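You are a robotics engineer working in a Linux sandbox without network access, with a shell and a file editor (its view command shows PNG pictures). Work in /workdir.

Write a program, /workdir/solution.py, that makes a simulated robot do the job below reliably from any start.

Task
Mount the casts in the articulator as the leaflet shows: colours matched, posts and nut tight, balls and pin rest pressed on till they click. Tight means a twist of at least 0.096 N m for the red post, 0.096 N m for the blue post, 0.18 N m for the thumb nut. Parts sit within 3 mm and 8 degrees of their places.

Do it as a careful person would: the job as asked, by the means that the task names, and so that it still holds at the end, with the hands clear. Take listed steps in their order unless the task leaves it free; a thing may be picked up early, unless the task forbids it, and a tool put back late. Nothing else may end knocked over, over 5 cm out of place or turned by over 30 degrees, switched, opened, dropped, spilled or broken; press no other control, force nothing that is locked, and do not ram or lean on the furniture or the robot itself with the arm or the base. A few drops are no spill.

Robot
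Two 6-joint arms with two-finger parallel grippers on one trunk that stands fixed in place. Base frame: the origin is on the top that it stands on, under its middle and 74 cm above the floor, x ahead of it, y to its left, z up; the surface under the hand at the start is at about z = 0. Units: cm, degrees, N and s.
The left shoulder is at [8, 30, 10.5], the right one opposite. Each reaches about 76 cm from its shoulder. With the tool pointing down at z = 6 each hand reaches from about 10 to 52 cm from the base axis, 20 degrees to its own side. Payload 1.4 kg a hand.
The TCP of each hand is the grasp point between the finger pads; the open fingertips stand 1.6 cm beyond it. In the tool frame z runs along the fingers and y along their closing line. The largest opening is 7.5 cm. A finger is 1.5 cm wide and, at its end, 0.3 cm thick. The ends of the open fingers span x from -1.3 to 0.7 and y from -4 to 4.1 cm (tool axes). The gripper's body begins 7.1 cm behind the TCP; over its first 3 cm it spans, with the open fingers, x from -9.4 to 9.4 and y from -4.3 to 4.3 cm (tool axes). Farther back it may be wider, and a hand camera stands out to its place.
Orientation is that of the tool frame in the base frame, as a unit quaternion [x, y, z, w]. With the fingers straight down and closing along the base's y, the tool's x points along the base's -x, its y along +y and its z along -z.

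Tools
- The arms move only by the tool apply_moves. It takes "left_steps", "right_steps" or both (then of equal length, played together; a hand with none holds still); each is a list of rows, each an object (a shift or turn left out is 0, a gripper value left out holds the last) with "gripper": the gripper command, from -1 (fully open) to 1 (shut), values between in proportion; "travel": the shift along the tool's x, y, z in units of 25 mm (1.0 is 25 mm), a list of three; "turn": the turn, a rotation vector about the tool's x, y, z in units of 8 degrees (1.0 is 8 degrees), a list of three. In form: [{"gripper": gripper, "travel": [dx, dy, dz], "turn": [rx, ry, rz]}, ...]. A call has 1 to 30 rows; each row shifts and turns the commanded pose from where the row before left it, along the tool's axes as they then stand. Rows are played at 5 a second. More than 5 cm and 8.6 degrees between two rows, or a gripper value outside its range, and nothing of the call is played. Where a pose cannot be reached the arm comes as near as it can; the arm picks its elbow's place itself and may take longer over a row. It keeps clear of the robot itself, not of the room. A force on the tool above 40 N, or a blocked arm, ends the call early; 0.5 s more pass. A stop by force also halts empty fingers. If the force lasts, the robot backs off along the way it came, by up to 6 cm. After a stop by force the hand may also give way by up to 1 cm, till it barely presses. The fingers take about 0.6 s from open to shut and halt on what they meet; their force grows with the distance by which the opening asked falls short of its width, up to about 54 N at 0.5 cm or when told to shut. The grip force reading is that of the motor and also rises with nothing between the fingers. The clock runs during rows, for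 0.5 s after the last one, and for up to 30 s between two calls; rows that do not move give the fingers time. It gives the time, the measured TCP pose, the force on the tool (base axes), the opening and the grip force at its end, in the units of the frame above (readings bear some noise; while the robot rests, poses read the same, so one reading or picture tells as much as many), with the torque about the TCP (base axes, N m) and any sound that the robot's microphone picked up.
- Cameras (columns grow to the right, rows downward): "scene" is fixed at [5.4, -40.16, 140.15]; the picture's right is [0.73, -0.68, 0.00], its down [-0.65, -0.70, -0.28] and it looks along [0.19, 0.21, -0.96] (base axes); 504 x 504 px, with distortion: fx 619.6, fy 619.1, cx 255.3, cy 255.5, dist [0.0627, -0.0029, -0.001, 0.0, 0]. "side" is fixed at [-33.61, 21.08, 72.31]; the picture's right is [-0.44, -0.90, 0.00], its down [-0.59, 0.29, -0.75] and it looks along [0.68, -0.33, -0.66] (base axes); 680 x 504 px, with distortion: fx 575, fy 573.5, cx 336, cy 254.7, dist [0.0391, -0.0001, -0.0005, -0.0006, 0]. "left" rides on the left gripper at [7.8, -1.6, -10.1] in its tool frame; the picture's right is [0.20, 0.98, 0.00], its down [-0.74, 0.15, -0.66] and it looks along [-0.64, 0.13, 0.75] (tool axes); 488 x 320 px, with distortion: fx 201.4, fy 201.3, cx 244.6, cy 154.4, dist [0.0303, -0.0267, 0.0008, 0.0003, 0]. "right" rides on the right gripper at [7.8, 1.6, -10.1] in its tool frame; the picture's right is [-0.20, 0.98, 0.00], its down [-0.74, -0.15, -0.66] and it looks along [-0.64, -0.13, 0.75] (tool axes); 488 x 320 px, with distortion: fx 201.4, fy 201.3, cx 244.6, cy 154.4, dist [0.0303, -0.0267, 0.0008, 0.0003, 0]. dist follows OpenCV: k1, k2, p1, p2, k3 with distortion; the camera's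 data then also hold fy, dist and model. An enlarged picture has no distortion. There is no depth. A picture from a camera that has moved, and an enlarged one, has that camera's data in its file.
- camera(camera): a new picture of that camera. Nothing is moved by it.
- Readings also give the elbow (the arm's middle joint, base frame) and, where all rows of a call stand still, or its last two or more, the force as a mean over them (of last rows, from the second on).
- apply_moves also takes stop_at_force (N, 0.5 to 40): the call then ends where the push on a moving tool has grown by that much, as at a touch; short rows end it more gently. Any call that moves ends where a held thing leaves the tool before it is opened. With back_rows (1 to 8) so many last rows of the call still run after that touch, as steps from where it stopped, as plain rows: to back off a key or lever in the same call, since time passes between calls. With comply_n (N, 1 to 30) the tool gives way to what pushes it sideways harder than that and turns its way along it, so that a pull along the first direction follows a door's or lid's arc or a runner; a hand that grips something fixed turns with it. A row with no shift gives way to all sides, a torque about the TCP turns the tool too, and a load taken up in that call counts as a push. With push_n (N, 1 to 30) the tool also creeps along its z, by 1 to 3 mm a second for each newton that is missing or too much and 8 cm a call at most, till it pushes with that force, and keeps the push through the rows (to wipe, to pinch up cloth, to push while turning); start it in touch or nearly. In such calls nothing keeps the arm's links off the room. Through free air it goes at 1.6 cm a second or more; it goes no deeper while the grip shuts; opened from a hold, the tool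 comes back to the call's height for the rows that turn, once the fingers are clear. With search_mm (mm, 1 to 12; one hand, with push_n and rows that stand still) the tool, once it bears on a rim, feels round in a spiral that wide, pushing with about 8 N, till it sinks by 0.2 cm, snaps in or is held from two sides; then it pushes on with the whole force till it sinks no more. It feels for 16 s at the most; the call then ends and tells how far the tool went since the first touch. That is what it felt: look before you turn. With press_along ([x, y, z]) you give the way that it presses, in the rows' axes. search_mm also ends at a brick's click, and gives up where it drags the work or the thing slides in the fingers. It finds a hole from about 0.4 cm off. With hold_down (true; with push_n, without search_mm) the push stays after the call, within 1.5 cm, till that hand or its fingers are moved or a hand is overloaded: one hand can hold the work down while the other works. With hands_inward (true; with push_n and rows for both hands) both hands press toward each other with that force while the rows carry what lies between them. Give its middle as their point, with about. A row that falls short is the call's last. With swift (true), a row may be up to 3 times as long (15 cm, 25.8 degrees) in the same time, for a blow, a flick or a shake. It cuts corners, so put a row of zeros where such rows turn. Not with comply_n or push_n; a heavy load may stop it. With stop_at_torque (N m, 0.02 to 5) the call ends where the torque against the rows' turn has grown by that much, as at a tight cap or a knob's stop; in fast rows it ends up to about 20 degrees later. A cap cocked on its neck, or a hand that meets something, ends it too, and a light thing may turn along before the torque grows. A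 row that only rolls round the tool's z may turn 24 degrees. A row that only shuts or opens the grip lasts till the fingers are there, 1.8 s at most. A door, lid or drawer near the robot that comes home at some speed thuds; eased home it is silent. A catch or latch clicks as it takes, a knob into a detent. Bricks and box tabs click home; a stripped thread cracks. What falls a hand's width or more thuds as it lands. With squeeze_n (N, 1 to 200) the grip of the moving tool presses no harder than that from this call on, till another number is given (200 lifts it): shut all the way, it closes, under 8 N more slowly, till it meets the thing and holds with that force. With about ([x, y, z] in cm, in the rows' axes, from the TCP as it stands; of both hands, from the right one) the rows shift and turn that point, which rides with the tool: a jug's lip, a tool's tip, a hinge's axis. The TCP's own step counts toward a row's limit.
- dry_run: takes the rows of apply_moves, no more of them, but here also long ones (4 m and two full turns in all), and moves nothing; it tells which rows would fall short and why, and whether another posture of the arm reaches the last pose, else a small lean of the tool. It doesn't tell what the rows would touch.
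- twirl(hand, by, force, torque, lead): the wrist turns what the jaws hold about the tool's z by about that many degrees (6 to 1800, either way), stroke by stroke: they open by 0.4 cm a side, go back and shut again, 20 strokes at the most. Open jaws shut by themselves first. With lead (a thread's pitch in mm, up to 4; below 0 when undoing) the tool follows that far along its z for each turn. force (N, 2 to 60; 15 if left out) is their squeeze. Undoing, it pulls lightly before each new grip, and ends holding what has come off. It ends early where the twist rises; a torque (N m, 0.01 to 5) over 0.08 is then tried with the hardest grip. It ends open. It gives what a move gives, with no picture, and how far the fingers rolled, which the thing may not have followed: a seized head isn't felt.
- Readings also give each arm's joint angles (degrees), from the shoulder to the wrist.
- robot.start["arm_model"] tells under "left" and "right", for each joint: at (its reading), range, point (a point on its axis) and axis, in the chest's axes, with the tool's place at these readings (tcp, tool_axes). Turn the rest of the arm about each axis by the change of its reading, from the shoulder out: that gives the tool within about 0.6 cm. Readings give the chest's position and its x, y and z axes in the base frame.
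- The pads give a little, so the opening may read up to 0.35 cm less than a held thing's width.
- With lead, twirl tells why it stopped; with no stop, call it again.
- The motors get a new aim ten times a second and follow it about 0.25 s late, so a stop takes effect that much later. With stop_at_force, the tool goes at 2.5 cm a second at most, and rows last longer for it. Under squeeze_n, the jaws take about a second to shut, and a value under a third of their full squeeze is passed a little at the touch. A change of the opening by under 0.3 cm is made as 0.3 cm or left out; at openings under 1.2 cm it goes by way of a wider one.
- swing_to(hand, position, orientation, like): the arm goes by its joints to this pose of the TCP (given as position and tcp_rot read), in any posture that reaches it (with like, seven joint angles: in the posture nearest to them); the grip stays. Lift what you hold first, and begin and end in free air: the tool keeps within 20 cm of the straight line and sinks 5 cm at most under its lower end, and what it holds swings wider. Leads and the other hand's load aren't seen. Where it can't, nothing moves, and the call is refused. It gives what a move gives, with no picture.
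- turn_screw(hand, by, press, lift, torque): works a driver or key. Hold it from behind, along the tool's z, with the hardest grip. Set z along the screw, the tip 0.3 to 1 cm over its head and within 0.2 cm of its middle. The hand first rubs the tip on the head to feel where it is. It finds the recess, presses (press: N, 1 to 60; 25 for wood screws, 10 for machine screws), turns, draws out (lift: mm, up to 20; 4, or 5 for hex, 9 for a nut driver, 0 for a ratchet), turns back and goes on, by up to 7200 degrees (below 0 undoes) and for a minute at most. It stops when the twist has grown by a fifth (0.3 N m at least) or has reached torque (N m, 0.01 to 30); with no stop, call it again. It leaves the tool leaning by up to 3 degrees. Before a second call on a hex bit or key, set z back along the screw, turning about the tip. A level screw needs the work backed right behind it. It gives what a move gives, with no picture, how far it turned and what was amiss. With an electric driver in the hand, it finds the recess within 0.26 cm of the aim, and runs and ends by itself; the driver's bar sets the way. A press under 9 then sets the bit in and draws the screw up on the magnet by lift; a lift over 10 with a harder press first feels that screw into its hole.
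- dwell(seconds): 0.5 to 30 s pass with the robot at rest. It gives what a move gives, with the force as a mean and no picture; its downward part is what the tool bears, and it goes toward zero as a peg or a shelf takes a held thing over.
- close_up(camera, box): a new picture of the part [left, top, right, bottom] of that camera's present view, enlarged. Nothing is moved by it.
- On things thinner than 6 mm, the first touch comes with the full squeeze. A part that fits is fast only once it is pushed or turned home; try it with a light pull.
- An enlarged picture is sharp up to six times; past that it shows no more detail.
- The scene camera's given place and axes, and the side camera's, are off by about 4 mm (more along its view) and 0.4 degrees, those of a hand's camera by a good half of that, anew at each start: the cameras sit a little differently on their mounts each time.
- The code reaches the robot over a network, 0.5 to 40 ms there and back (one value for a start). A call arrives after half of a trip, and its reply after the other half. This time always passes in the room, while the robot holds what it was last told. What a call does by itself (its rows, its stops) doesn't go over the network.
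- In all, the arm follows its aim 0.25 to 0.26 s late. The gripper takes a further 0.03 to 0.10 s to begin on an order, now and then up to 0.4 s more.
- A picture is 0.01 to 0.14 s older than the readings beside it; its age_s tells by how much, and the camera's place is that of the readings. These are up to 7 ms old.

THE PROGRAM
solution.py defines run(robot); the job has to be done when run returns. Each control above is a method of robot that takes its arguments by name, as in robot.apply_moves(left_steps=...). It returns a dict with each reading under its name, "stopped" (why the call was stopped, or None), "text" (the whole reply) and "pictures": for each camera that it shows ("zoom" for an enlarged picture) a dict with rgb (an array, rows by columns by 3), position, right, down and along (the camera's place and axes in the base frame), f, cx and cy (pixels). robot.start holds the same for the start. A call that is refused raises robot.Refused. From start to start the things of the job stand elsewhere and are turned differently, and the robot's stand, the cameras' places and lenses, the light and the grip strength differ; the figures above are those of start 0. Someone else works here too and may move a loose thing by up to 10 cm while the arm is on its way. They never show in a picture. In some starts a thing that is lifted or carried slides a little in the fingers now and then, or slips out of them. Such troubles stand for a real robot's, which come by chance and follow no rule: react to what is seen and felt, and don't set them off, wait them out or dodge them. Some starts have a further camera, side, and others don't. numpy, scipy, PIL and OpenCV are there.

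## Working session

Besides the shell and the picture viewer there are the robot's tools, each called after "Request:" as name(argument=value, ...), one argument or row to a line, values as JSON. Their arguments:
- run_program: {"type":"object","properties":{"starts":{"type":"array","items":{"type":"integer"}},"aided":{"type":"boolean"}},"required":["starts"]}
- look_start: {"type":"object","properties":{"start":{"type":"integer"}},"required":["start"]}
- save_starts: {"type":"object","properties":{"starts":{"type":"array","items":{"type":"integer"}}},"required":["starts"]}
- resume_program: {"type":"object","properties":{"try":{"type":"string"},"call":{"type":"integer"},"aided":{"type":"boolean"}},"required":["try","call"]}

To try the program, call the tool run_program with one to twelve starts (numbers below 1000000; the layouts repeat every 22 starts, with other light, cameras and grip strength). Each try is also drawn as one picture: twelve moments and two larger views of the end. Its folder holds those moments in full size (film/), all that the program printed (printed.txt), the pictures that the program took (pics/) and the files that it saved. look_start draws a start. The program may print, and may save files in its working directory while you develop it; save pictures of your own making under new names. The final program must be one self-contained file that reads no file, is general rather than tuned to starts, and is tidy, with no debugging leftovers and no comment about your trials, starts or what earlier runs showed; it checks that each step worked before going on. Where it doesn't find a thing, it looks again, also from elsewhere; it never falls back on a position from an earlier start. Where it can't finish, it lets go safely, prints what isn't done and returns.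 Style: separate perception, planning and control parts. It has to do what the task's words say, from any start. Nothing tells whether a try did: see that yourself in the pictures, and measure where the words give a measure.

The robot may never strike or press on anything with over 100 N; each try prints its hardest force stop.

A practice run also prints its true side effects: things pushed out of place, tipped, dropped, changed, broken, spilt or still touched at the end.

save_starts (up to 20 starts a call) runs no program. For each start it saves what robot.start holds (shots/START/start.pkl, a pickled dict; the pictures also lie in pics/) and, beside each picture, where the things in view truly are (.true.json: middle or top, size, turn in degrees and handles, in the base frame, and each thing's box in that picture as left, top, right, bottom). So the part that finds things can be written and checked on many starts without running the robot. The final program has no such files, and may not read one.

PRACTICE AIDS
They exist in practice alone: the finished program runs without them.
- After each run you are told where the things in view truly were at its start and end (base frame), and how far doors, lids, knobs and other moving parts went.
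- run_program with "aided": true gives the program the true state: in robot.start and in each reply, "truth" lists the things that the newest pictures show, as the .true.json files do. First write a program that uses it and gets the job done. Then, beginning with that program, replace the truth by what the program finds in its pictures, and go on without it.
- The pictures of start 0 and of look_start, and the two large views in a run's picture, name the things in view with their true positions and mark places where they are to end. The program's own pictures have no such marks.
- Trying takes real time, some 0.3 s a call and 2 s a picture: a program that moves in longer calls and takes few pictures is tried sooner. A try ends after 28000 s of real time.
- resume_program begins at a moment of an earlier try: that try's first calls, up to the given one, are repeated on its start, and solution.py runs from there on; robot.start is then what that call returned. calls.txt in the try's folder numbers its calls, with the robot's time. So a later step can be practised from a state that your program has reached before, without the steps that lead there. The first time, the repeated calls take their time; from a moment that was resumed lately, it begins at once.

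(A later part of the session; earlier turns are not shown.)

```bash
cd /workdir && cat src/h_skills.py
```

```text
# ======================================================================================
# Control: taking, placing, screwing and pressing
# ======================================================================================

PITCH, HARDEST = 0.1, 200
WRIST_FRICTION = 0.08
CASTS, STACK_PUSH = ("lower cast", "wax bite", "upper cast"), 14.0
LOOKOUTS = 16
TIP = (0, 0, 1.55)
PECKS = 10


class Hunt:
    """Where a part goes on, counted from where it seems to; each miss makes a spot less likely.

    A camera is least sure of the distance, so the doubt is widest along its line of sight.
    """
    SPOTS = level(grid_of([(-0.6, -0.6), (0.61, 0.61)], 0.03), 0)

    def __init__(self, sight):
        sight = unit(sight) * (1, 1, 0)
        along, across = self.SPOTS @ unit(sight), self.SPOTS @ np.cross(Z, unit(sight))
        self.odds = np.exp(-(((along + 0.025) / (0.13 + 0.14 * sight @ sight)) ** 2 + (across / 0.12) ** 2) / 2)

    def near(self, spots, width=0.09):
        return np.exp(-(norm(self.SPOTS - spots) / width) ** 2 / 2)

    def best(self):
        return self.SPOTS[(self.near(self.SPOTS[:, None]) @ self.odds).argmax()]

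    def missed(self, *spots):
        for spot in spots:
            self.odds *= 1 - 0.7 * self.near(spot)


class Bench:
    """The robot at its table, with the skills that the job is made of."""

    def __init__(self, robot):
        self.belief = Belief()
        for side in SIDES:
            chain = Chain(robot.start["arm_model"][side], np.array(robot.start["chest position"]))
            self.belief.add_hand(side, chain, robot.start)
        self.eyes = Eyes(robot, self.belief)
        self.finder = Finder(self.belief, self.eyes)
        self.planner = Planner(self.belief, self.finder)
        self.arms = {side: Arm(robot, side, self.belief, self.eyes, self.planner.guards[side]) for side in SIDES}
        self.calibrated, self.turned, self.leg, self.base_slid = set(), {}, None, False
        self.doubts = collections.Counter()

    def go(self, arm, joints, opening=None):
        if joints is None:
            raise Trouble(f"the {arm.side} arm does not reach there")
        for name in self.planner.held(arm.side):
            self.belief.sag(name, 0.07)
        arm.travel(self.planner.route(arm.side, joints, max(arm.opening, opening or 0)), opening)
        for name in self.planner.held(arm.side):
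            self.belief.sag(name, 0.07)
            self.loosen_in_hand(name, (0.02, 0.005, 0.02), (0.1, 0.5, 0.1))

    def go_over(self, arm, T, height, opening=None):
        self.go(arm, self.planner.over(arm.side, T, height, opening or arm.opening), opening)
        if T[2, 3] < 7:
            self.look_round(arm)

    def look_round(self, arm):
        """Before a hand goes down among loose things, make sure that none of them has been moved."""
        near = [n for n in self.belief.known(self.finder.loose()) if norm((self.belief.pose(n) - arm.pose)[:2, 3]) < 24]
        for camera in ("scene", arm.side):
            for name in self.finder.gone(camera, near):
                raise Unseen(name)

    def park(self, arm, posture):
        if norm(arm.hand.joints - posture) > 5 * DEG:
            self.go(arm, posture)

    def use(self, side):
        """Get one arm ready for work: the other one out of its way, and its own errors measured."""
        arm = self.arms[side]
        other = SIDES[side == "left"]
        self.park(self.arms[other], self.planner.parked(other))
        self.planner.working = side
        if side not in self.calibrated and self.belief.known(["base"]):
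            self.calibrate(arm)
        return arm

    def calibrate(self, arm):
        for roll in (0, 60, -60):
            joints = self.planner.viewpoint(arm.side, point(self.belief.pose("base"), SHAPES["base"].centre), roll)
            if joints is not None:
                self.go(arm, joints, FULL_OPENING)
                self.eyes.see_fingers(arm.side)
                if not self.eyes.look(arm.side, ["base"])["base"].good and not roll:
                    raise Unseen("base")
        self.calibrated.add(arm.side)

    def lookouts(self):
        """Move the arms from one posture to the next; yields the camera that each one gives a new view.

        While it isn't known where the leaflet stands, the hands keep above its height. In the end
        each arm leans far inward, which bares the table in front of its foot.
        """
        yield "scene"
        if self.planner.working:
            yield self.planner.working
        for swings in ((0, 0), (-30, -30), (40, -30), (-30, 40), (75, 0), (0, 75)):
            for swing, side in sorted(zip(swings, SIDES)):
                home = PARKINGS[0] if self.belief.known(["leaflet"]) else RAISED
                postures = np.array([home, STRETCHED]) + np.eye(6)[0] * swing * DEG
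                with contextlib.suppress(Trouble):
                    self.park(self.arms[side], [*postures[self.planner.keeps_in(side, postures)], home][0])
            yield "scene"
        for side, other in (SIDES, SIDES[::-1]):
            if self.belief.known(["leaflet"]) and self.planner.keeps_in(side, LEANING):
                with contextlib.suppress(Trouble):
                    self.park(self.arms[other], PARKINGS[0])
                    self.park(self.arms[side], LEANING)
                yield "scene"

    def look_down_on(self, spot, distance):
        """Bring the camera of the hand that gets there best over a spot, or near it; returns that camera."""
        inward = unit(level(TABLE_MIDDLE, 0).mean(0) - spot) * (1, 1, 0)
        sides = sorted(SIDES, key=lambda side: abs(norm(self.arms[side].chain.foot - spot) - 30))
        for aim, side in itertools.product(spot + np.outer((0, 0.5, 1), distance * inward), sides):
            if self.planner.viewpoint(side, aim, 0, distance) is not None:
                opening = None if self.planner.held(side) else FULL_OPENING
                self.go(self.use(side), self.planner.viewpoint(side, aim, 0, distance), opening)
                return side
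        raise Trouble("no hand gets a view there")

    def search(self, names):
        """Look from one place after the other till things are found; returns those that stay lost."""
        for camera in self.lookouts():
            names = self.finder.search(camera, names)
            if not names:
                return names
        for _ in range(LOOKOUTS):
            if set(names) - set(SCENERY[1:]):
                with contextlib.suppress(Trouble):
                    names = self.finder.search(self.look_down_on(self.finder.next_spot(), 18), names)
        return names

    def find(self, names):
        """Search for things anew, and ever less strictly, till all but scenery are found."""
        for name in names:
            self.finder.lose(name)
        while set(names := self.search(names)) - set(SCENERY):
            if not self.finder.relent():
                raise Trouble(f"not found: {', '.join(names)}")

    def loosen_in_hand(self, name, shift, turn):
        """Allow for a slide of a held part, given along the tool's axes."""
        back = adjoint(inverse(self.belief.frames[name].pose))
        self.belief.loosen(name, back @ spread(shift, turn) @ back.T)

    def sight(self, camera, name):
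        """Look at a part that is to be taken; where it does not plainly match, search around, in the end elsewhere."""
        fit, T = self.eyes.look(camera, [name])[name], self.belief.pose(name)
        if fit.match < SURE_MATCH and self.belief.frames[name].parent is None:
            self.doubts[name] += 1
            if self.doubts[name] % 4 == 3:
                self.finder.shun(name)
                raise Unseen(name)
            if name not in self.finder.search(camera, [name], T[:2, 3] + np.array([(-10, -10), (10, 10)])):
                gaps = [gap(self.belief.pose(name), T @ turn) for turn in alike(name, T)]
                if min(distance + 5 * angle for distance, angle in gaps) > 2:
                    raise Trouble(f"the {name} lies otherwise than was thought")
                return
            self.rest_on_table(name, T, T)
            fit = self.eyes.look(camera, [name])[name]
        if not fit.good:
            raise Unseen(name)
        if not self.finder.check_arrow(camera, name):
            raise Trouble(f"the {name} points elsewhere than was thought")

    def reach_for(self, arm, name, grip, lift):
        """Bring the open fingers around a part, looking at it on the way."""
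        def aim(height=0.0):
            return shifted(grip.on(self.belief.pose(name)), height * Z)

        over = self.corners(name)[:, 2].max() - carry(aim(), PAD)[:, 2].min()
        above = self.planner.eased(arm.side, aim(over + 2.5))
        aside = None if above is None else self.planner.aside(arm.side, above, grip.opening)
        if aside is not None:
            self.go(arm, aside, grip.opening)
            self.eyes.look(arm.side, [name])
        self.go_over(arm, aim(), over, grip.opening)
        self.sight(arm.side, name)
        arm.settle(aim(max(min(lift, over + 0.4), 0.6)), within=(0.3, 0.5), tries=3, pace=1.5)
        self.eyes.look(arm.side, [name])
        if "ball" in name and lies(self.belief.pose(name)):
            self.finder.check_dip(arm.side, name)
        arm.settle(aim(), within=(0.12, 0.1))
        self.eyes.look(arm.side, [name])
        arm.settle(aim(), within=(0.15, 0.12))

    def take(self, arm, step, grip):
        name = step.name
        lift = step.entry + 0.7 if self.belief.frames[name].parent == "base" else step.lift
        self.reach_for(arm, name, grip, lift)
        swing = gap(grip.on(self.belief.pose(name)), self.belief.pose(name) @ grip.pose)[1] / DEG
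        arm.fingers(0, squeeze_n=step.squeeze)
        if swing > 5:
            arm.call("dwell", seconds=0.5)
        if abs(arm.opening - grip.width) > 0.65:
            raise Trouble(f"the fingers missed the {name}")
        del self.doubts[name]
        self.belief.hang(name, arm.side)
        self.loosen_in_hand(name, (0.04, 0.15, 0.03), (1.5, 0.7, 3.0))
        if swing > 5:
            self.belief.put(name, arm.side, inverse(grip.pose), spread(0.1, swing / 3))
        arm.glide(shifted(arm.pose, lift * Z))
        self.belief.sag(name, 0.07)
        self.eyes.look(arm.side, [name])
        if arm.opening < grip.width - 0.7:
            raise Trouble(f"the {name} slid out of the fingers")
        if name in IN_BOARD:
            self.rise(arm, 2.5)

    def tool_for(self, name, T):
        """Where the hand has to be for the part that it holds to be at T."""
        return T @ inverse(self.belief.frames[name].pose)

    def watch(self, arm, name, onto, wide=False):
        """Look at a held part and at what it goes onto."""
        foot = self.belief.pose(name)[:3, 3]
        around = foot + level(circle(10.0 if wide else 3.0), -min(foot[2], 5.0 if wide else 1.5))
        return self.eyes.look(arm.side, [name, *onto], np.vstack([self.corners(name), around]))

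    def watch_base(self, arm, step):
        """Take a wide look at a held part over its seat, and make sure that the articulator is still there."""
        fits = self.watch(arm, step.name, step.onto, wide=True)
        in_view = [fits[name] for name in self.finder.family("base") if name in fits and fits[name].length > 5]
        if in_view and not any(fit.good for fit in in_view):
            raise Unseen("base")

    def corners(self, name):
        return carry(self.belief.pose(name), SHAPES[name].corners)

    def hold_at(self, arm, name, T, within=0.06, tries=3):
        arm.settle(self.tool_for(name, T), self.belief.frames[name].pose[:3, 3], (within, 0.15), tries)

    def line_up(self, arm, name, onto, goal, height):
        """Hold a part that high over its goal, till the cameras agree."""
        for attempt in range(4):
            self.hold_at(arm, name, shifted(goal(), height * Z))
            self.watch(arm, name, onto)
            if attempt == 0:
                self.eyes.look("scene", [name, *onto], np.vstack([self.corners(name), self.corners("base")]))
            miss = step_of(inverse(goal()) @ self.belief.pose(name))
            if norm(miss[:2]) < 0.08 and norm(miss[3:]) < 1.2 * DEG:
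                return

    def height(self, name, goal):
        return self.belief.pose(name)[2, 3] - goal()[2, 3]

    def look_for_height(self, arm, step, goal):
        """How high a held part is over its goal, after a move that may have shifted it in the fingers."""
        self.loosen_in_hand(step.name, 0.02, 0.5)
        self.watch(arm, step.name, step.onto)
        return self.height(step.name, goal)

    def sink(self, arm, step, goal, aside):
        """Lower a part under a light push till it stops."""
        name, stalls = step.name, 0
        height = self.height(name, goal)
        while height > step.rest + 0.1:
            inside = height < step.entry - 0.3
            here = (self.belief.pose(name)[:3, 3] - goal()[:3, 3]) * (1, 1, 0)
            stride = (0.5 if stalls else 1.5) if inside else max(height - step.entry, 0) + 0.5
            target = (here / 2 if inside else aside) + max(height - stride, step.rest - 0.3) * Z
            arm.glide(self.tool_for(name, shifted(goal(), target)), 0.3, learn=False)
            before, height = height, self.look_for_height(arm, step, goal)
            stalls = stalls + 1 if height > before - 0.1 else 0
            held_up = height > target[2] + 0.3 and abs(height - step.entry) < 0.2
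            if held_up or stalls > (2 if inside and height > step.rest + step.leeway else 0):
                break

    def push_on(self, arm, step, goal, aside):
        """Push a part that has stopped on a bevel, a little harder each time; returns whether it is on."""
        name = step.name
        stall = height = self.height(name, goal)
        T, foot = self.tool_for(name, shifted(goal(), aside + (stall - 0.1) * Z)), self.belief.frames[name].pose[:3, 3]
        for force in range(3, step.push + 1, 3):
            if step.rest + 0.25 < height < step.bevel:
                with contextlib.suppress(Halted):
                    arm.bear_down(T, foot, force)
                height = self.look_for_height(arm, step, goal)
        if height != stall:
            arm.relax()
            height = self.look_for_height(arm, step, goal)
        sunk = height < max(step.rest + step.leeway, min(stall, step.entry + 0.2) - 0.35)
        return sunk or step.pressed and arm.clicked

    def lower(self, arm, step, goal):
        """Line a held part up over its goal and lower it; where it lands on a rim, try around that spot."""
        name = step.name
        self.go_over(arm, self.tool_for(name, goal()), step.entry)
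        self.watch_base(arm, step)
        arm.glide(self.tool_for(name, shifted(goal(), (step.entry + 0.7) * Z)))
        self.watch_base(arm, step)
        hunt = Hunt((self.belief.pose(name) - self.belief.pose(f"{arm.side} camera"))[:3, 3])
        for _ in range(PECKS):
< truncated lines 304-305 >
..., step.entry + 0.3)
            self.sink(arm, step, goal, aside)
            if self.push_on(arm, step, goal, aside):
                return
            hunt.missed(aside, (self.belief.pose(name)[:3, 3] - goal()[:3, 3]) * (1, 1, 0))
            arm.glide(shifted(arm.pose, (step.entry + 0.4 - self.height(name, goal)) * Z), learn=False)
        raise Trouble(f"the {name} does not go on")

    def set_down(self, arm, name, T):
        """Stand or lay a held part on the table."""
        self.go_over(arm, self.tool_for(name, T), 0)
        self.watch(arm, name, ())
        self.hold_at(arm, name, shifted(T, 0.8 * Z), 0.2, 2)
        for depth in (0.1, 0.45, 0.8, 1.15):
            before = arm.pose[2, 3]
            arm.glide(self.tool_for(name, shifted(T, -depth * Z)), 0.3, learn=False)
            if depth > 0.1 and arm.pose[2, 3] > before - 0.18:
                break
        landed = shifted(self.belief.pose(name), -self.height(name, lambda: T) * Z)
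        upward = np.r_[landed[2, :3], 0, 0, 0]
        self.belief.absorb([(name, None, landed, np.outer(upward, upward) / 0.1 ** 2, np.zeros(6))])

    def let_go(self, arm, name, grip, parent, T):
        """Open the fingers, so that the part comes to rest at the height and the lean of the pose T."""
        belief = self.belief
        arm.fingers(grip.opening)
        belief.hang(name, parent)
        fall = max(belief.pose(name)[2, 3] - T[2, 3], 0)
        belief.frames[name].pose = shifted(belief.frames[name].pose, -fall * Z)
        belief.loosen(name, spread((0.1, 0.1, 0.06 + fall / 2), (1.5, 1.5, 2.0 * (name not in ROUND_PARTS))))
        self.rise_off(arm, name)

    def rise_off(self, arm, name):
        self.rise(arm, self.corners(name)[:, 2].max() - carry(arm.pose, PAD)[:, 2].min() + 1.0)

    def rise(self, arm, height):
        joints = self.planner.eased(arm.side, shifted(arm.pose, height * Z))
        with contextlib.suppress(Halted):
            arm.glide(shifted(arm.pose, height * Z) if joints is None else arm.hand.true_pose(joints))

    def seat(self, step):
        """Where a part belongs: on what it goes onto, as that truly stands."""
        base, under = self.belief.pose("base"), step.onto[0]
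        foot = np.add(step.seat, step.entry * Z)
        astray = point(self.belief.pose(under) @ inverse(SEATS[under]), foot) - point(base, foot)
        if under in ROUND_PARTS:
            astray = point(self.belief.pose(under), (0, 0, foot[2] - SEATS[under][2, 3])) - point(base, foot)
        return shifted(base @ SEATS[step.name], astray * (1, 1, 0))

    def rest_on_table(self, name, T, like):
        """Believe a part to be about at T, with the height and the lean of the pose like."""
        T = pose((*T[:2, 3], like[2, 3]), rot(yaw_of(T @ inverse(like)) * Z) @ like[:3, :3])
        self.belief.put(name, None, T, spread(0.01, 0.1))
        self.belief.stir(name, 0.3, 3)

    def leave(self, name, leg):
        """Put a held part down on the table."""
        arm = self.use(leg.side)
        self.set_down(arm, name, leg.goal)
        self.let_go(arm, name, leg.grip, None, leg.goal)
        self.rest_on_table(name, self.belief.pose(name), leg.goal)
        self.eyes.look(arm.side, [name])

    def slide_base(self, leg):
        arm = self.use(leg.side)
        self.reach_for(arm, "base", leg.grip, 1.5)
        arm.fingers(0, squeeze_n=40)
        self.belief.hang("base", arm.side)
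        self.base_slid = True
        try:
            arm.settle(self.tool_for("base", shifted(leg.goal, 0.1 * Z)), within=(0.4, 0.4), tries=2, pace=0.5)
        finally:
            self.let_go(arm, "base", leg.grip, None, leg.goal)
            self.rest_on_table("base", self.belief.pose("base"), leg.goal)
            self.eyes.look(arm.side, ["base"])

    def inspect(self, name):
        """Take a near look at a loose part."""
        self.sight(self.look_down_on(point(self.belief.pose(name), SHAPES[name].centre), 10), name)

    def fetch(self, step):
        """Get a part into a grip in which it can go to its seat."""
        for _ in range(4):
            leg = self.planner.next_leg(step, self.seat(step))
            if leg is None:
                self.inspect(step.name)
                raise Trouble(f"no hand can bring the {step.name} to its place")
            self.leg = leg
            self.take(self.use(leg.side), step, leg.grip)
            if leg.last:
                return
            self.leave(step.name, leg)
        raise Trouble(f"no good grip on the {step.name}")

    def place(self, step):
        """Put the held part on its seat."""
        name, arm = step.name, self.use(self.leg.side)
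        for one in self.arms.values():
            one.clicked = False
        turn = flat_pose(0, 0, yaw_of(inverse(self.seat(step)) @ self.leg.goal))
        if name not in ROUND_PARTS:
            turn = min(alike(name, np.eye(4)), key=lambda one: gap(one, turn)[1])
        self.lower(arm, step, lambda: self.seat(step) @ turn)
        self.let_go(arm, name, self.leg.grip, "base", shifted(self.seat(step), step.rest * Z))

    def astray(self, step):
        """How far a part is off its seat: sideways, in height and by its turn."""
        T = inverse(self.seat(step)) @ self.belief.pose(step.name)
        turns = [flat_pose(0, 0, yaw_of(T))] if step.name in ROUND_PARTS else alike(step.name, T)
        return norm(T[:2, 3]), T[2, 3], min(gap(T, turn)[1] for turn in turns)

    def sits_right(self, step):
        aside, height, turn = self.astray(step)
        on_base = self.belief.frames[step.name].parent == "base"
        return on_base and aside < 0.4 and height < step.rest + 0.4 and turn < 8 * DEG

    def views_of(self, arm, name):
        """Yields cameras that see a thing, the hand's from one side after the other."""
        yield arm.side
        yield "scene"
        for roll in (0, 60, -60):
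            joints = self.planner.viewpoint(arm.side, point(self.belief.pose(name), SHAPES[name].centre), roll)
            if joints is not None:
                self.go(arm, joints)
                yield arm.side

    def check_seated(self, step, least_match):
        """Make sure that a part is on its seat. Each view counts by the length of outline that it shows."""
        name, arm, fits = step.name, self.use(self.leg.side), []
        for camera in self.views_of(arm, name):
            fits.append(self.eyes.look(camera, [name, *step.onto], self.corners(name))[name])
            match = sum(fit.match * fit.length for fit in fits) / (sum(fit.length for fit in fits) + 1)
            if match > least_match + 0.12:
                break
        if match < least_match:
            raise Unseen(name)
        if not self.sits_right(step):
            raise Trouble(f"the {name} does not sit right")
        self.bed_in(step, step.rest)

    def bed_in(self, step, height):
        """Take in that a part stands upright over its seat, at this height."""
        T = shifted(self.seat(step), height * Z)
        T = T @ flat_pose(0, 0, yaw_of(inverse(T) @ self.belief.pose(step.name)))
        self.belief.insist(step.name, "base", inverse(self.belief.pose("base")) @ T, 0.08, (0.7, 0.7, 90))

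    def click_on(self, step):
        if not any(arm.clicked for arm in self.arms.values()):
            self.press(step)
        self.belief.loosen(step.name, spread((0, 0, 0.3), 0))
        self.bed_in(step, 0)

    def press(self, step):
        """Press a part down with the fingertips, harder and harder till it clicks."""
        name = step.name
        way = self.planner.somehow(lambda: self.planner.approach(name, PRESSES[name]))
        if way is None:
            raise Trouble(f"no hand can press the {name}")
        side, grip = way
        arm = self.use(side)

        def aim(height):
            return shifted(self.belief.pose(name) @ grip.pose, height * Z)

        self.go_over(arm, aim(0), 0, grip.opening)
        self.eyes.look(side, [name, *step.onto], self.corners(name))
        for height in (0.5, 0.3):
            arm.settle(aim(height), TIP, (0.1, 0.15), 3)
            self.eyes.look(side, [name, *step.onto], self.corners(name))
        with contextlib.suppress(Trouble):
            for force in range(0, 37, 4):
                arm.bear_down(aim(-0.2), TIP, force)
                if arm.clicked:
                    break
        arm.regain_aim()
        self.rise(arm, 2.5)
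        if not arm.clicked:
            raise Trouble(f"the {name} did not click")


class Screwing:
    """One hand at work on a part that sits on its thread. Angles count clockwise."""

    def __init__(self, bench, step):
        self.bench, self.belief, self.step, self.name = bench, bench.belief, step, step.name
        way = bench.planner.somehow(lambda: bench.planner.sweep(self.name, self.thread(), SCREW_GRIPS[self.name]))
        if way is None:
            raise Trouble(f"no hand can turn the {self.name}")
        side, self.grip, self.reach = way
        self.arm, self.friction = bench.use(side), WRIST_FRICTION
        bench.turned.setdefault(self.name, 0.0)

    @property
    def to_go(self):
        return self.step.turns * TURN - self.bench.turned[self.name]

    def thread(self):
        """The pose of the part, with the base's axes."""
        return pose(self.belief.pose(self.name)[:3, 3], self.belief.pose("base")[:3, :3])

    def come(self):
        grip = replace(self.grip, pose=inverse(self.belief.pose(self.name)) @ self.thread() @ self.grip.pose)
        self.bench.reach_for(self.arm, self.name, grip, 0.6)

    def clamp(self, squeeze):
        self.arm.fingers(0, squeeze_n=squeeze)
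        if abs(self.arm.opening - self.grip.width) > 0.6:
            raise Unseen(self.name)

    def turn(self, start, end, sunk=-0.02, push=0.0):
        if start != end:
            angles = np.linspace(start, end, int(abs(end - start) / (8 * DEG)) + 2)
            spiral = pose(np.outer(angles * PITCH / TURN + sunk, -Z), rot(np.outer(angles, -Z)))
            self.arm.trace(self.thread() @ spiral @ self.grip.pose, push)

    def stroke(self, start, end, squeeze=HARDEST, push=0.0):
        """Grip at one angle, turn to another, let go and return; gives the twist met."""
        bench, arm, step = self.bench, self.arm, self.step
        self.turn(0, start)
        self.clamp(squeeze)
        self.turn(start, end, 0.08 * (end > start and push >= 0), push)
        twist = arm.twist
        bench.turned[self.name] += end - start
        if push > 0:
            arm.relax()
        arm.fingers(self.grip.opening)
        self.turn(end, 0)
        self.belief.loosen(self.name, spread((0.02, 0.02, 0.08), (0.2, 0.2, 0)))
        self.belief.stir("base", 0.05, 0.5)
        bench.watch(arm, self.name, step.onto)
        bench.bed_in(step, step.rest * max(self.to_go / (step.turns * TURN), 0))
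        arm.settle(self.thread() @ self.grip.pose, within=(0.15, 0.15), tries=2)
        return twist

    def run_down(self):
        """Turn the part to just short of its seat, and learn what twist the wrist reads by its own friction."""
        angle = self.to_go - 0.25 * TURN
        count = int(np.ceil(angle / self.reach))
        self.friction = np.median([self.stroke(0, angle / count, 20) for _ in range(count)] or [self.friction])

    def tighten(self, push=0.0):
        """Turn with the hardest grip till the twist has risen enough twice."""
        tight = 0
        while tight < 2 and self.to_go > -3 * TURN:
            twist = self.stroke(0, min(self.reach, max(self.to_go + 45 * DEG, 50 * DEG)), push=push)
            tight += twist - self.friction > self.step.twist
        self.bench.turned[self.name] = self.step.turns * TURN
        if not tight:
            raise Trouble(f"the {self.name} does not get tight")

    def run(self):
        self.come()
        self.run_down()
        self.tighten()
        self.bench.rise_off(self.arm, self.name)


class StackScrewing(Screwing):
    """Screws the nut on, which drags the loose stack of casts round with it and shifts it in its play."""

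    def suppose(self, yaw):
        play = spread((0.15, 0.15, 0.05), (0.3, 0.3, 2.5))
        for name in CASTS:
            self.belief.put(name, "base", SEATS[name] @ flat_pose(0, 0, yaw), play.copy())

    def stack_yaw(self):
        """How far the upper cast is turned against the upper arm, by the best of fits from several starts."""
        eyes, side, tried = self.bench.eyes, self.arm.side, []
        picture = eyes.picture(side, self.bench.corners("upper cast"), 2.5)
        for yaw in (-9, -3, 3, 9):
            self.suppose(yaw * DEG)
            fits = eyes.fit(picture, side, ["upper cast", "upper arm"])
            tried.append((fits["upper cast"].match, yaw_of(inverse(fits["upper arm"].pose) @ fits["upper cast"].pose)))
        self.suppose(max(tried)[1])
        return max(tried)[1]

    def straighten(self):
        """While the nut is pulled up, the stack follows a small share of its turn; under a push it stays."""
        share, miss = 1.0, 0.0
        for _ in range(5):
            before, miss = miss, self.stack_yaw() - 1 * DEG
            if abs(miss) < 2.5 * DEG:
                return
            share *= 0.65 if miss * before < 0 else 1
            angle = min(share * (35 * DEG + 4.5 * abs(miss)), self.reach)
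            if miss > 0 and self.to_go < angle + 45 * DEG:
                self.stroke(angle, 0, push=STACK_PUSH)
            self.stroke(angle * (miss < 0), angle * (miss > 0), push=-2.0)

    def tighten(self, push=STACK_PUSH):
        self.straighten()
        super().tighten(push)

    def inspect(self):
        """How far the upper arm is off at its far end, which holds the pin, and how far the stack is turned."""
        yaws = []
        for name in ("orange plate", "upper arm", self.name):
            self.belief.stir(name, 0.15, 1)
        for camera in self.bench.views_of(self.arm, self.name):
            self.bench.eyes.look(camera, ["upper arm", "beam", "base", self.name])
            if camera == self.arm.side:
                yaws.append(self.stack_yaw())
        hole = SEATS["incisal pin"][:3, 3] * (1, 1, 0)
        off = point(self.belief.pose("upper arm"), hole) - point(self.belief.pose("base") @ SEATS["upper arm"], hole)
        return off * (1, 1, 0), np.median(yaws)

    def shift(self, way):
        """Shift the stack in its play by the nut. The soft arm gives, so the hand goes farther than that."""
        self.clamp(20)
        self.arm.settle(shifted(self.arm.pose, 1.7 * way), within=(0.05, 0.2), tries=3)
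        self.arm.fingers(self.grip.opening)

    def run(self):
        super().run()
        for _ in range(4):
            off, yaw = self.inspect()
            if norm(off) < 0.13 and abs(yaw) < 4.5 * DEG:
                return
            self.come()
            if abs(yaw) < 4.5 * DEG:
                self.shift(-off)
            else:
                self.stroke(min(90 * DEG, self.reach), 0)
                self.tighten()
            self.bench.rise_off(self.arm, self.name)
```

```bash
cd /workdir && cat src/i_job.py src/f_steps.py src/e_room.py; cat dev/t97.py dev/t102.py dev/x9.py
```

```text
# ======================================================================================
# The job
# ======================================================================================

ATTEMPTS = 10


class Job:
    """Goes through the leaflet's steps, and gets over what goes wrong in each."""

    def __init__(self, robot):
        self.bench = Bench(robot)
        self.belief, self.placed, self.done = self.bench.belief, set(), []

    def survey(self):
        bench = self.bench
        lost = bench.finder.search("scene", [name for name in SHAPES if name not in IN_BOARD])
        for arm in bench.arms.values():
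            bench.park(arm, PARKINGS[0])
        with contextlib.suppress(Trouble):
            bench.find(lost)

    def get_ready(self):
        """Measure the errors of both arms, and slide the base a little if a stud is too near an arm's foot."""
        bench = self.bench
        for side in sorted(set(SIDES) - bench.calibrated, reverse=True):
            bench.use(side)
        begun = self.placed or bench.base_slid or self.belief.root(STEPS[0].name)
        leg = None if begun else bench.planner.room_for_posts()
        if leg:
            bench.slide_base(leg)

    def keep_track(self):
        """Find again whatever has been moved or lost."""
        loose = self.bench.finder.loose()
        known = self.belief.known(loose)
        lost = self.bench.finder.gone("scene", known) + [n for n in loose if n not in known and n not in SCENERY]
        if lost:
            self.bench.find(lost)

    def mount(self, step):
        """Bring a part onto its seat. One that may have got there by itself has to show more plainly."""
        bench, by_hand = self.bench, not self.bench.sits_right(step)
        if by_hand:
            if self.belief.root(step.name) is None:
                bench.fetch(step)
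            bench.place(step)
        T = inverse(self.belief.pose("base")) @ self.belief.pose(step.name)
        bench.finder.haunts[step.name, "base"] = T, spread((0.2, 0.2, 0.3), 3)
        bench.check_seated(step, 0.33 if by_hand else 0.42)
        self.placed.add(step.name)

    def attempt(self, step):
        bench = self.bench
        self.keep_track()
        self.get_ready()
        if step.name not in self.placed:
            self.mount(step)
        if step.turns:
            (Screwing if step.onto[0] == "base" else StackScrewing)(bench, step).run()
        if step.pressed:
            bench.click_on(step)

    def recover(self, step, trouble):
        """Get the hand clear, find out where the part is, and put it down if it needs a new grip.

        A push fit that has gone on is let go, as lifting it would lift the articulator too.
        """
        bench, name = self.bench, step.name
        held = self.belief.root(name)
        arm = bench.arms[held or bench.planner.working or "left"]
        arm.call("dwell", seconds=0.5)
        aside, height, _ = bench.astray(step)
        gone_on = step.pressed and aside < 0.3 and height < step.rest + step.leeway
        if held and not gone_on and arm.opening > bench.leg.grip.width - 0.7:
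            bench.rise(arm, max(step.entry + 1 - height, 1) if aside < 1.5 else 1)
        else:
            arm.fingers(min(max(arm.opening, 1) + 1.3, FULL_OPENING))
            bench.rise(arm, 3)
            if held:
                self.track_dropped(step, aside < 0.6)
        if isinstance(trouble, Unseen):
            self.relocate(trouble.name)
        if self.belief.root(name) and not (isinstance(trouble, Unseen) and bench.leg.last):
            self.put_away(name)

    def put_away(self, name, fall=0.0):
        bench = self.bench
        legs = bench.planner.put_away(bench.leg.side, name, bench.leg.grip, fall)
        if legs:
            bench.leave(name, legs[0])

    def track_dropped(self, step, over_seat):
        """A part that slipped out right over its seat may have gone on by itself, or likewise back into the board."""
        bench, name = self.bench, step.name
        from_board = inverse(self.belief.pose("board") @ IN_BOARD.get(name, pose())) @ self.belief.pose(name)
        if over_seat:
            self.belief.put(name, "base", pose(np.add(step.seat, step.rest * Z)), spread((0.2, 0.2, 0.3), 3))
        elif name in IN_BOARD and norm(from_board[:2, 3]) < 1:
            bench.finder.put_on(name, "board")
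        else:
            bench.finder.lose(name)

    def relocate(self, name):
        """Search for a thing; one that stood in the board may have been moved with that."""
        self.placed.discard(name)
        if self.belief.frames[name].parent == "board":
            self.bench.find(["board"])
        self.bench.find([name])

    def do(self, step):
        trouble = None
        for attempt in range(ATTEMPTS):
            self.bench.planner.restless = 0.7 * max(attempt - 1, 0)
            try:
                if trouble:
                    self.recover(step, trouble)
                self.attempt(step)
                self.done.append(step.name)
                return
            except Trouble as new:
                trouble = new
        self.give_up(step)
        raise trouble

    def give_up(self, step):
        """Leave the part on the table if it is still in the hand."""
        with contextlib.suppress(Trouble):
            self.recover(step, Trouble())
        for fall in (0.0, 0.6, 1.2):
            with contextlib.suppress(Trouble):
                if self.belief.root(step.name):
                    self.put_away(step.name, fall)

    def withdraw(self):
        for arm in self.bench.arms.values():
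            with contextlib.suppress(Trouble):
                self.bench.park(arm, PARKINGS[0])


def run(robot):
    job = Job(robot)
    try:
        job.survey()
        for step in STEPS:
            job.do(step)
    except Trouble as trouble:
        print(f"Stopped: {trouble}. Not done: {', '.join(step.name for step in STEPS if step.name not in job.done)}.")
    job.withdraw()
# ======================================================================================
# Planning: the leaflet's steps
# ======================================================================================


@dataclass
class Step:
    """How one part goes on. Its seat is given in the base's frame, and the heights count from there.

    The part first meets what it goes onto at the height entry, and sinks to the height rest;
    it counts as on where it stops no more than leeway above that. One that stops below the height
    bevel takes a push (N). One that is screwed goes on by so many turns, till it bears the twist (N m).
    """
    name: str
    seat: tuple
    onto: tuple
    entry: float
    rest: float = 0.0
    leeway: float = 0.35
    bevel: float = 0.0
    push: int = 6
    lift: float = 1.5
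    squeeze: float = 20.0
    pressed: bool = False
    turns: int = 0
    twist: float = 0.0


STEPS = [
    Step("blue post", (5.5, 5.8, 1.5), ("base",), 1.2, 0.42, lift=2.0, squeeze=25, turns=4, twist=0.096),
    Step("red post", (-5.5, 5.8, 1.5), ("base",), 1.2, 0.42, lift=2.0, squeeze=25, turns=4, twist=0.096),
    Step("beam", (0, 5.8, 8.3), ("base", "red post", "blue post"), 2.0, squeeze=30),
    Step("blue ball", (5.5, 5.8, 9.3), ("blue post", "beam"), 1.0, 0.2, 0.4,
         bevel=1.5, push=9, squeeze=35, pressed=True),
    Step("red ball", (-5.5, 5.8, 9.3), ("red post", "beam"), 1.0, 0.2, 0.4,
         bevel=1.5, push=9, squeeze=35, pressed=True),
    Step("green plate", (0, 0, 1.5), ("base",), 0.6, bevel=0.56),
    Step("pin rest", (0, -6.8, 1.5), ("base",), 0.7, 0.2, bevel=0.66, pressed=True),
    Step("lower cast", (0, 0, 2.5), ("green plate",), 0.6, bevel=0.56),
    Step("wax bite", (0, 0.55, 5.8), ("lower cast",), 0.5, leeway=0.45, squeeze=4),
    Step("upper cast", (0, 0, 6.4), ("wax bite", "lower cast"), 0.7),
    Step("orange plate", (0, 0, 10.15), ("upper cast",), 0.6, bevel=0.56),
    Step("upper arm", (0, 0, 10.85), ("orange plate", "red ball", "blue ball"), 2.1, squeeze=40),
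    Step("incisal pin", (0, -6.8, 2.7), ("upper arm",), 9.6, lift=3.5, squeeze=30),
    Step("thumb nut", (0, 0, 12.05), ("orange plate", "upper arm"), 1.15, 0.57, turns=6, twist=0.18),
]
SEATS = {"base": np.eye(4)} | {step.name: pose(step.seat) for step in STEPS}


def _finger_balls():
    """Balls (x, y outward from the pad, z, radius) that fill one finger, in tool axes."""
    balls = []
    for z, left, thick in ((1.42, -0.7, 0.3), (1.0, -1.1, 0.42), (0.5, -1.55, 0.56), (0.0, -2.0, 0.7),
                           (-0.7, -2.7, 0.95), (-1.5, -3.7, 1.25), (-2.4, -5.2, 1.7), (-3.4, -7.0, 2.2),
                           (-4.7, -9.4, 2.4)):
        r = thick / 2
        count = int(min(5, np.ceil((0.55 - left) / (2.2 * r)) + 1))
        balls += [(x, r, z, r) for x in np.linspace(left + r, 0.55 - r, count)]
    return np.array(balls)


FINGER_BALLS = _finger_balls()
LINK_BALLS = 16


def hand_balls(opening, camera_side):
    """Balls (x, y, z, radius) that fill the hand with its camera, in tool axes."""
    fingers = [(FINGER_BALLS + (0, opening / 2, 0, 0)) * (1, side, 1, 1) for side in (1, -1)]
    body = [(x, y, -6.7, 1.5) for x in (-8.0, -5.6, -3.2, -0.7) for y in (-3.0, -1.0, 1.0, 3.0)]
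    body += [(-4.56, 0, z, 3.4) for z in (-10.0, -13.0, -16.0)] + [(-8.0, 0, -9.7, 2.2)]
    body += [(x, camera_side * (x + 2) / 6.5, -11.7, 0.9) for x in (0.0, 2.0, 4.0, 6.0)]
    body += [(8.6, camera_side * 1.75, -11.0, 2.4)]
    return np.vstack(fingers + [body])


@functools.cache
def link_balls(chain):
    """Balls that fill the arm's links at the rest posture: (link, balls) pairs."""
    _, shoulder, elbow, pitch, yaw, _ = chain.points
    upward = unit(np.cross(pitch - elbow, chain.axes[1]))
    knee = elbow + 4.5 * upward + 4 * unit(pitch - elbow)

    def row(a, b, count, radius):
        return np.c_[np.linspace(a, b, count), np.full(count, radius)]

    return [(1, row(shoulder + 0.3 * (elbow - shoulder), elbow, 5, 4.6)),
            (2, row(knee, pitch, 7, 4.3)),
            (3, np.vstack([row((pitch + yaw) / 2, yaw, 2, 4.6), [(*yaw - 2 * chain.axes[4], 4.3)]])),
            (4, row(chain.wrist, chain.wrist, 1, 3.8))]


def placed_balls(T, balls):
    centres = carry(T, balls[..., :3])
    return np.concatenate([centres, np.broadcast_to(balls[..., 3:], centres.shape[:-1] + (1,))], -1)


def arm_balls(hand, side, joints, opening, load=None):
    """Balls that fill an arm, its hand and its load (balls in tool axes), for one or many postures."""
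    links = hand.footing @ np.array(hand.chain.links(joints + hand.joint_errors(hand.joints)))
    tool = links[5] @ hand.chain.tool
    balls = [placed_balls(links[k], b) for k, b in link_balls(hand.chain)]
    balls.append(placed_balls(tool, hand_balls(opening, 1 if side == "right" else -1)))
    return np.concatenate(balls + ([] if load is None else [placed_balls(tool, load)]), -2)


class Room:
    """The table top and upright boxes with rounded corners that an arm has to keep clear of."""

    def __init__(self, boxes):
        poses, self.halves, self.rounding = (np.array(column, np.float32) for column in zip(*boxes))
        self.frames, self.centres = inverse(poses).astype(np.float32), poses[:, :3, 3]
        self.sizes = norm(self.halves)

    def clearance(self, balls, table=0.0, most=5.0):
        """The least free space, up to most, around each set of balls (n x m x 4)."""
        centres, radii = balls[..., :3].astype(np.float32), balls[..., 3].astype(np.float32)
        least = np.minimum((centres[..., 2] - radii).min(-1) + table, most)
        low, high = (centres - radii[..., None]).min(1), (centres + radii[..., None]).max(1)
        away = norm(np.maximum(np.maximum(low[:, None] - self.centres, self.centres - high[:, None]), 0))
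        for k, near in enumerate((away - self.sizes < most).T):
            if not near.any():
                continue
            over = np.abs(centres[near] @ self.frames[k, :3, :3].T + self.frames[k, :3, 3]) - self.halves[k]
            dx, dy = over[..., 0] + self.rounding[k], over[..., 1] + self.rounding[k]
            flat = np.hypot(np.maximum(dx, 0), np.maximum(dy, 0)) + np.minimum(np.maximum(dx, dy), 0)
            flat -= self.rounding[k]
            tall = over[..., 2]
            distance = np.hypot(np.maximum(flat, 0), np.maximum(tall, 0)) + np.minimum(np.maximum(flat, tall), 0)
            least[near] = np.minimum(least[near], (distance - radii[near]).min(-1))
        return least


class Guard:
    """Tells how far postures stay from those in which the robot halts an arm near its own body, or it has touched."""
    FINGER = np.array([(0.1, 0, 0.6, 0.6), (0.1, 0.8, -2.9, 0.8), (-3.5, -0.5, -3.6, 2.2),
                       (-0.2, 1.6, -6.2, 1.2), (-4.4, 0.8, -6.8, 1.9), (-8, 1.2, -6.2, 1.5)])
    HAND = np.array([(8.6, 1.9, -11.3, 1.3), (7.1, 1.9, -10.3, 1.4), (-7.3, 1.8, -7.3, 2.2), (-7.3, -1.8, -7.3, 2.2),
                     (-4.6, 0, -9.5, 3.7), (-4.6, 0, -14.5, 3), (-4.6, 0, -17.5, 3)])

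    def __init__(self, chain, side):
        self.chain, self.hand = chain, self.HAND * (1, 1 if side == "right" else -1, 1, 1)
        feet = [(pose(chain.foot * (1, side, 1)), (1.7, 8.8, 4.4), 0.1) for side in (1, -1)]
        self.fixed = Room(feet + [(pose(), (1.9, 1.9, 7.2), 1.9), (MAST_POSE @ pose(40 * Z), (0.1, 0.1, 40), 0.1)])
        _, shoulder, elbow, pitch, yaw, _ = chain.points
        self.shoulder = np.array([(*shoulder, 5.0), (*chain.foot[:2], shoulder[2], 4.8)])
        self.upper = np.c_[shoulder + np.outer((0.15, 0.3, 0.45, 0.6), elbow - shoulder), (4.9, 3.9, 4.1, 3.0)]
        self.wrist = np.array([(*pitch, 4.3), (*yaw, 3.7)])
        self.halts, self.touches = [], []

    def note_halt(self, joints, opening):
        """Take in that the robot halted the arm in this posture."""
        free = self.clearance(joints[None], opening)[0]
        if free < 2:
            self.halts.append((joints, free + 0.3))

    def clearance(self, joints, opening):
        links = self.chain.links(joints)
        fingers = [(self.FINGER + (0, opening / 2, 0, 0)) * (1, side, 1, 1) for side in (1, -1)]
        hand = placed_balls(links[5] @ self.chain.tool, np.vstack([self.hand, *fingers]))
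        arm = np.hstack([placed_balls(links[0], self.shoulder), placed_balls(links[1], self.upper)])[:, None]
        apart = norm(hand[:, :, None, :3] - arm[..., :3]) - hand[:, :, None, 3] - arm[..., 3]
        fixed = self.fixed.clearance(np.hstack([hand, placed_balls(links[3], self.wrist)]), np.inf, 8.0) - 2.5
        errors = [np.maximum(error - 0.12 * norm((joints - at) * JOINT_WEIGHTS), 0) for at, error in self.halts]
        touches = [norm((joints - at) * JOINT_WEIGHTS) - 3 for at in self.touches]
        return np.min([np.minimum(apart.min((1, 2)), fixed) - sum(errors), *touches], 0)


JOINT_WEIGHTS = np.array([40.0, 40.0, 35.0, 25.0, 20.0, 14.0])


def joint_way(a, b, step=1.5):
    count = int(np.ceil(norm((b - a) * JOINT_WEIGHTS) / step)) + 1
    return np.linspace(a, b, max(count, 2))


def find_route(start, goal, clearance, draw, margin):
    """Postures that lead from start to goal and keep a margin, except close to their ends."""
    ends = np.array([start, goal])
    at_ends = np.minimum(clearance(ends) - 0.15, margin)

    def free(a, b):
        way = joint_way(a, b)
        away = norm((way[:, None] - ends) * JOINT_WEIGHTS)
        needed = np.minimum((at_ends + 0.1 * away).min(1), margin)
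        return all((clearance(way[s]) >= needed[s]).all() for s in (np.s_[len(way) // 2 % 4::4], np.s_[:]))

    if free(start, goal):
        return [start, goal]
    random = np.random.default_rng(0)
    trees = [([start], [None]), ([goal], [None])]

    def grow(tree, aim, longest):
        nodes, parents = tree
        distances = norm((np.array(nodes) - aim) * JOINT_WEIGHTS)
        k = int(distances.argmin())
        new = nodes[k] + (aim - nodes[k]) * min(1, longest / (distances[k] + 1e-9))
        if not free(nodes[k], new):
            return None
        nodes.append(new)
        parents.append(k)
        return new

    def branch(tree):
        k, out = len(tree[0]) - 1, []
        while k is not None:
            out.append(tree[0][k])
            k = tree[1][k]
        return out

    for turn, aim in enumerate(draw(random)):
        new = grow(trees[turn % 2], aim, random.uniform(6, 30))
        if new is not None and grow(trees[1 - turn % 2], new, np.inf) is not None:
            route = branch(trees[0])[::-1] + branch(trees[1])[1:]
            break
    else:
        return None
    for _ in range(2):
        dense = [route[0]] + [q for a, b in zip(route, route[1:]) for q in joint_way(a, b, 8)[1:]]
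        route, k = [dense[0]], 0
        while k < len(dense) - 1:
            k = next((j for j in range(len(dense) - 1, k + 1, -1) if free(dense[k], dense[j])), k + 1)
            route.append(dense[k])
        route = route[::-1]
    return route
from t22 import *
job=load_cp('052_start254',3); J=job.bench; b=J.belief; n='blue ball'
T=lying_pose(n,4.55,17.8,-64*DEG); b.put(n,None,T,spread(.1,1))
print({k:b.pose(k)[:2,3].round(1) for k in b.known(SHAPES) if norm(b.pose(k)[:2,3]-T[:2,3])<25})
P=J.planner; grips=all_grips(n,T); tools=np.array([g.on(T) for g in grips]); print(len(grips))
for park in (0,3):
 P.parking=PARKINGS[park]
 for side in SIDES:
    h=b.hands[side]; q,sl=h.joints_for(tools); op=3.1
    gd=P.guards[side].clearance(q,op); room=P.room(side,{n:T},True); balls=arm_balls(h,side,q,op); cl=room.clearance(balls,.45)
    sc=np.minimum(np.minimum(gd,cl),sl/DEG/5); sc[tools[:,2,2]>-.2]=-9
    for k in np.argsort(-sc)[:4]:
        each=[room.clearance(balls[k:k+1,j:j+1],.45)[0] for j in range(balls.shape[1])]; j=np.argmin(each)
        print(side,'guard %.2f room %.2f slack %.1f'%(gd[k],cl[k],sl[k]/DEG),(q[k]/DEG).round(),tools[k][:3,2],'ball',j,balls[k,j],'skew',grips[k].skew/DEG,grips[k].width)
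from feas import *
rng=np.random.default_rng(int(sys.argv[1])); bad=[]; N=0
for n in map(int,sys.argv[2:]):
    J=J0(n); b=J.belief; P=J.planner; l=P.room_for_posts()
    if l: b.put('base',None,l.goal,spread(.1,1))
    B=b.pose('base')
    for s in STEPS:
        G=B@pose(s.seat); T0=b.pose(s.name); c=point(T0,SHAPES[s.name].centre)
        if s.name not in IN_BOARD:
            k=0
            for _ in range(40):
                a=rng.uniform(0,TURN); d=rng.uniform(5,10); T=shifted(turned(T0,rot(rng.uniform(-90,90)*DEG*Z),c),d*np.array([np.cos(a),np.sin(a),0]))
                boxes=[(b.pose(m)@pose(ce),h,r) for m in b.known(SHAPES) if m!=s.name for ce,h,r in BOXES[m]]+MAST_BOXES+[(pose(h.chain.foot),(3.7,10.1,6.7),.1) for h in b.hands.values()]
                if Room(boxes).clearance(placed_balls(T,BALLS[s.name])[None],np.inf)[0]<1 or J.finder.table.depth(T[:3,3])<SHAPES[s.name].radius+1: continue
                b.put(s.name,None,T,spread(.1,1)); t=time.time(); l=P.next_leg(s,G); N+=1; k+=1
                if l is None or P.caution<0: print(n,s.name,point(T,SHAPES[s.name].centre)[:2].round(1),'NONE' if l is None else 'tight %.1f'%P.caution,'%.0fs'%(time.time()-t),flush=True); bad.append((n,s.name,T,l is None))
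                if k==3: break
        b.put(s.name,'base',pose(s.seat),spread(.1,1))
    print('layout',n,'done',N,flush=True); pickle.dump(bad,open(f'/tmp/bad{sys.argv[1]}.pkl','wb'))
def run(robot):
    go_on_later(robot,'/workdir/runs/052_start254/cp_3.pkl',4,['blue ball'])
```

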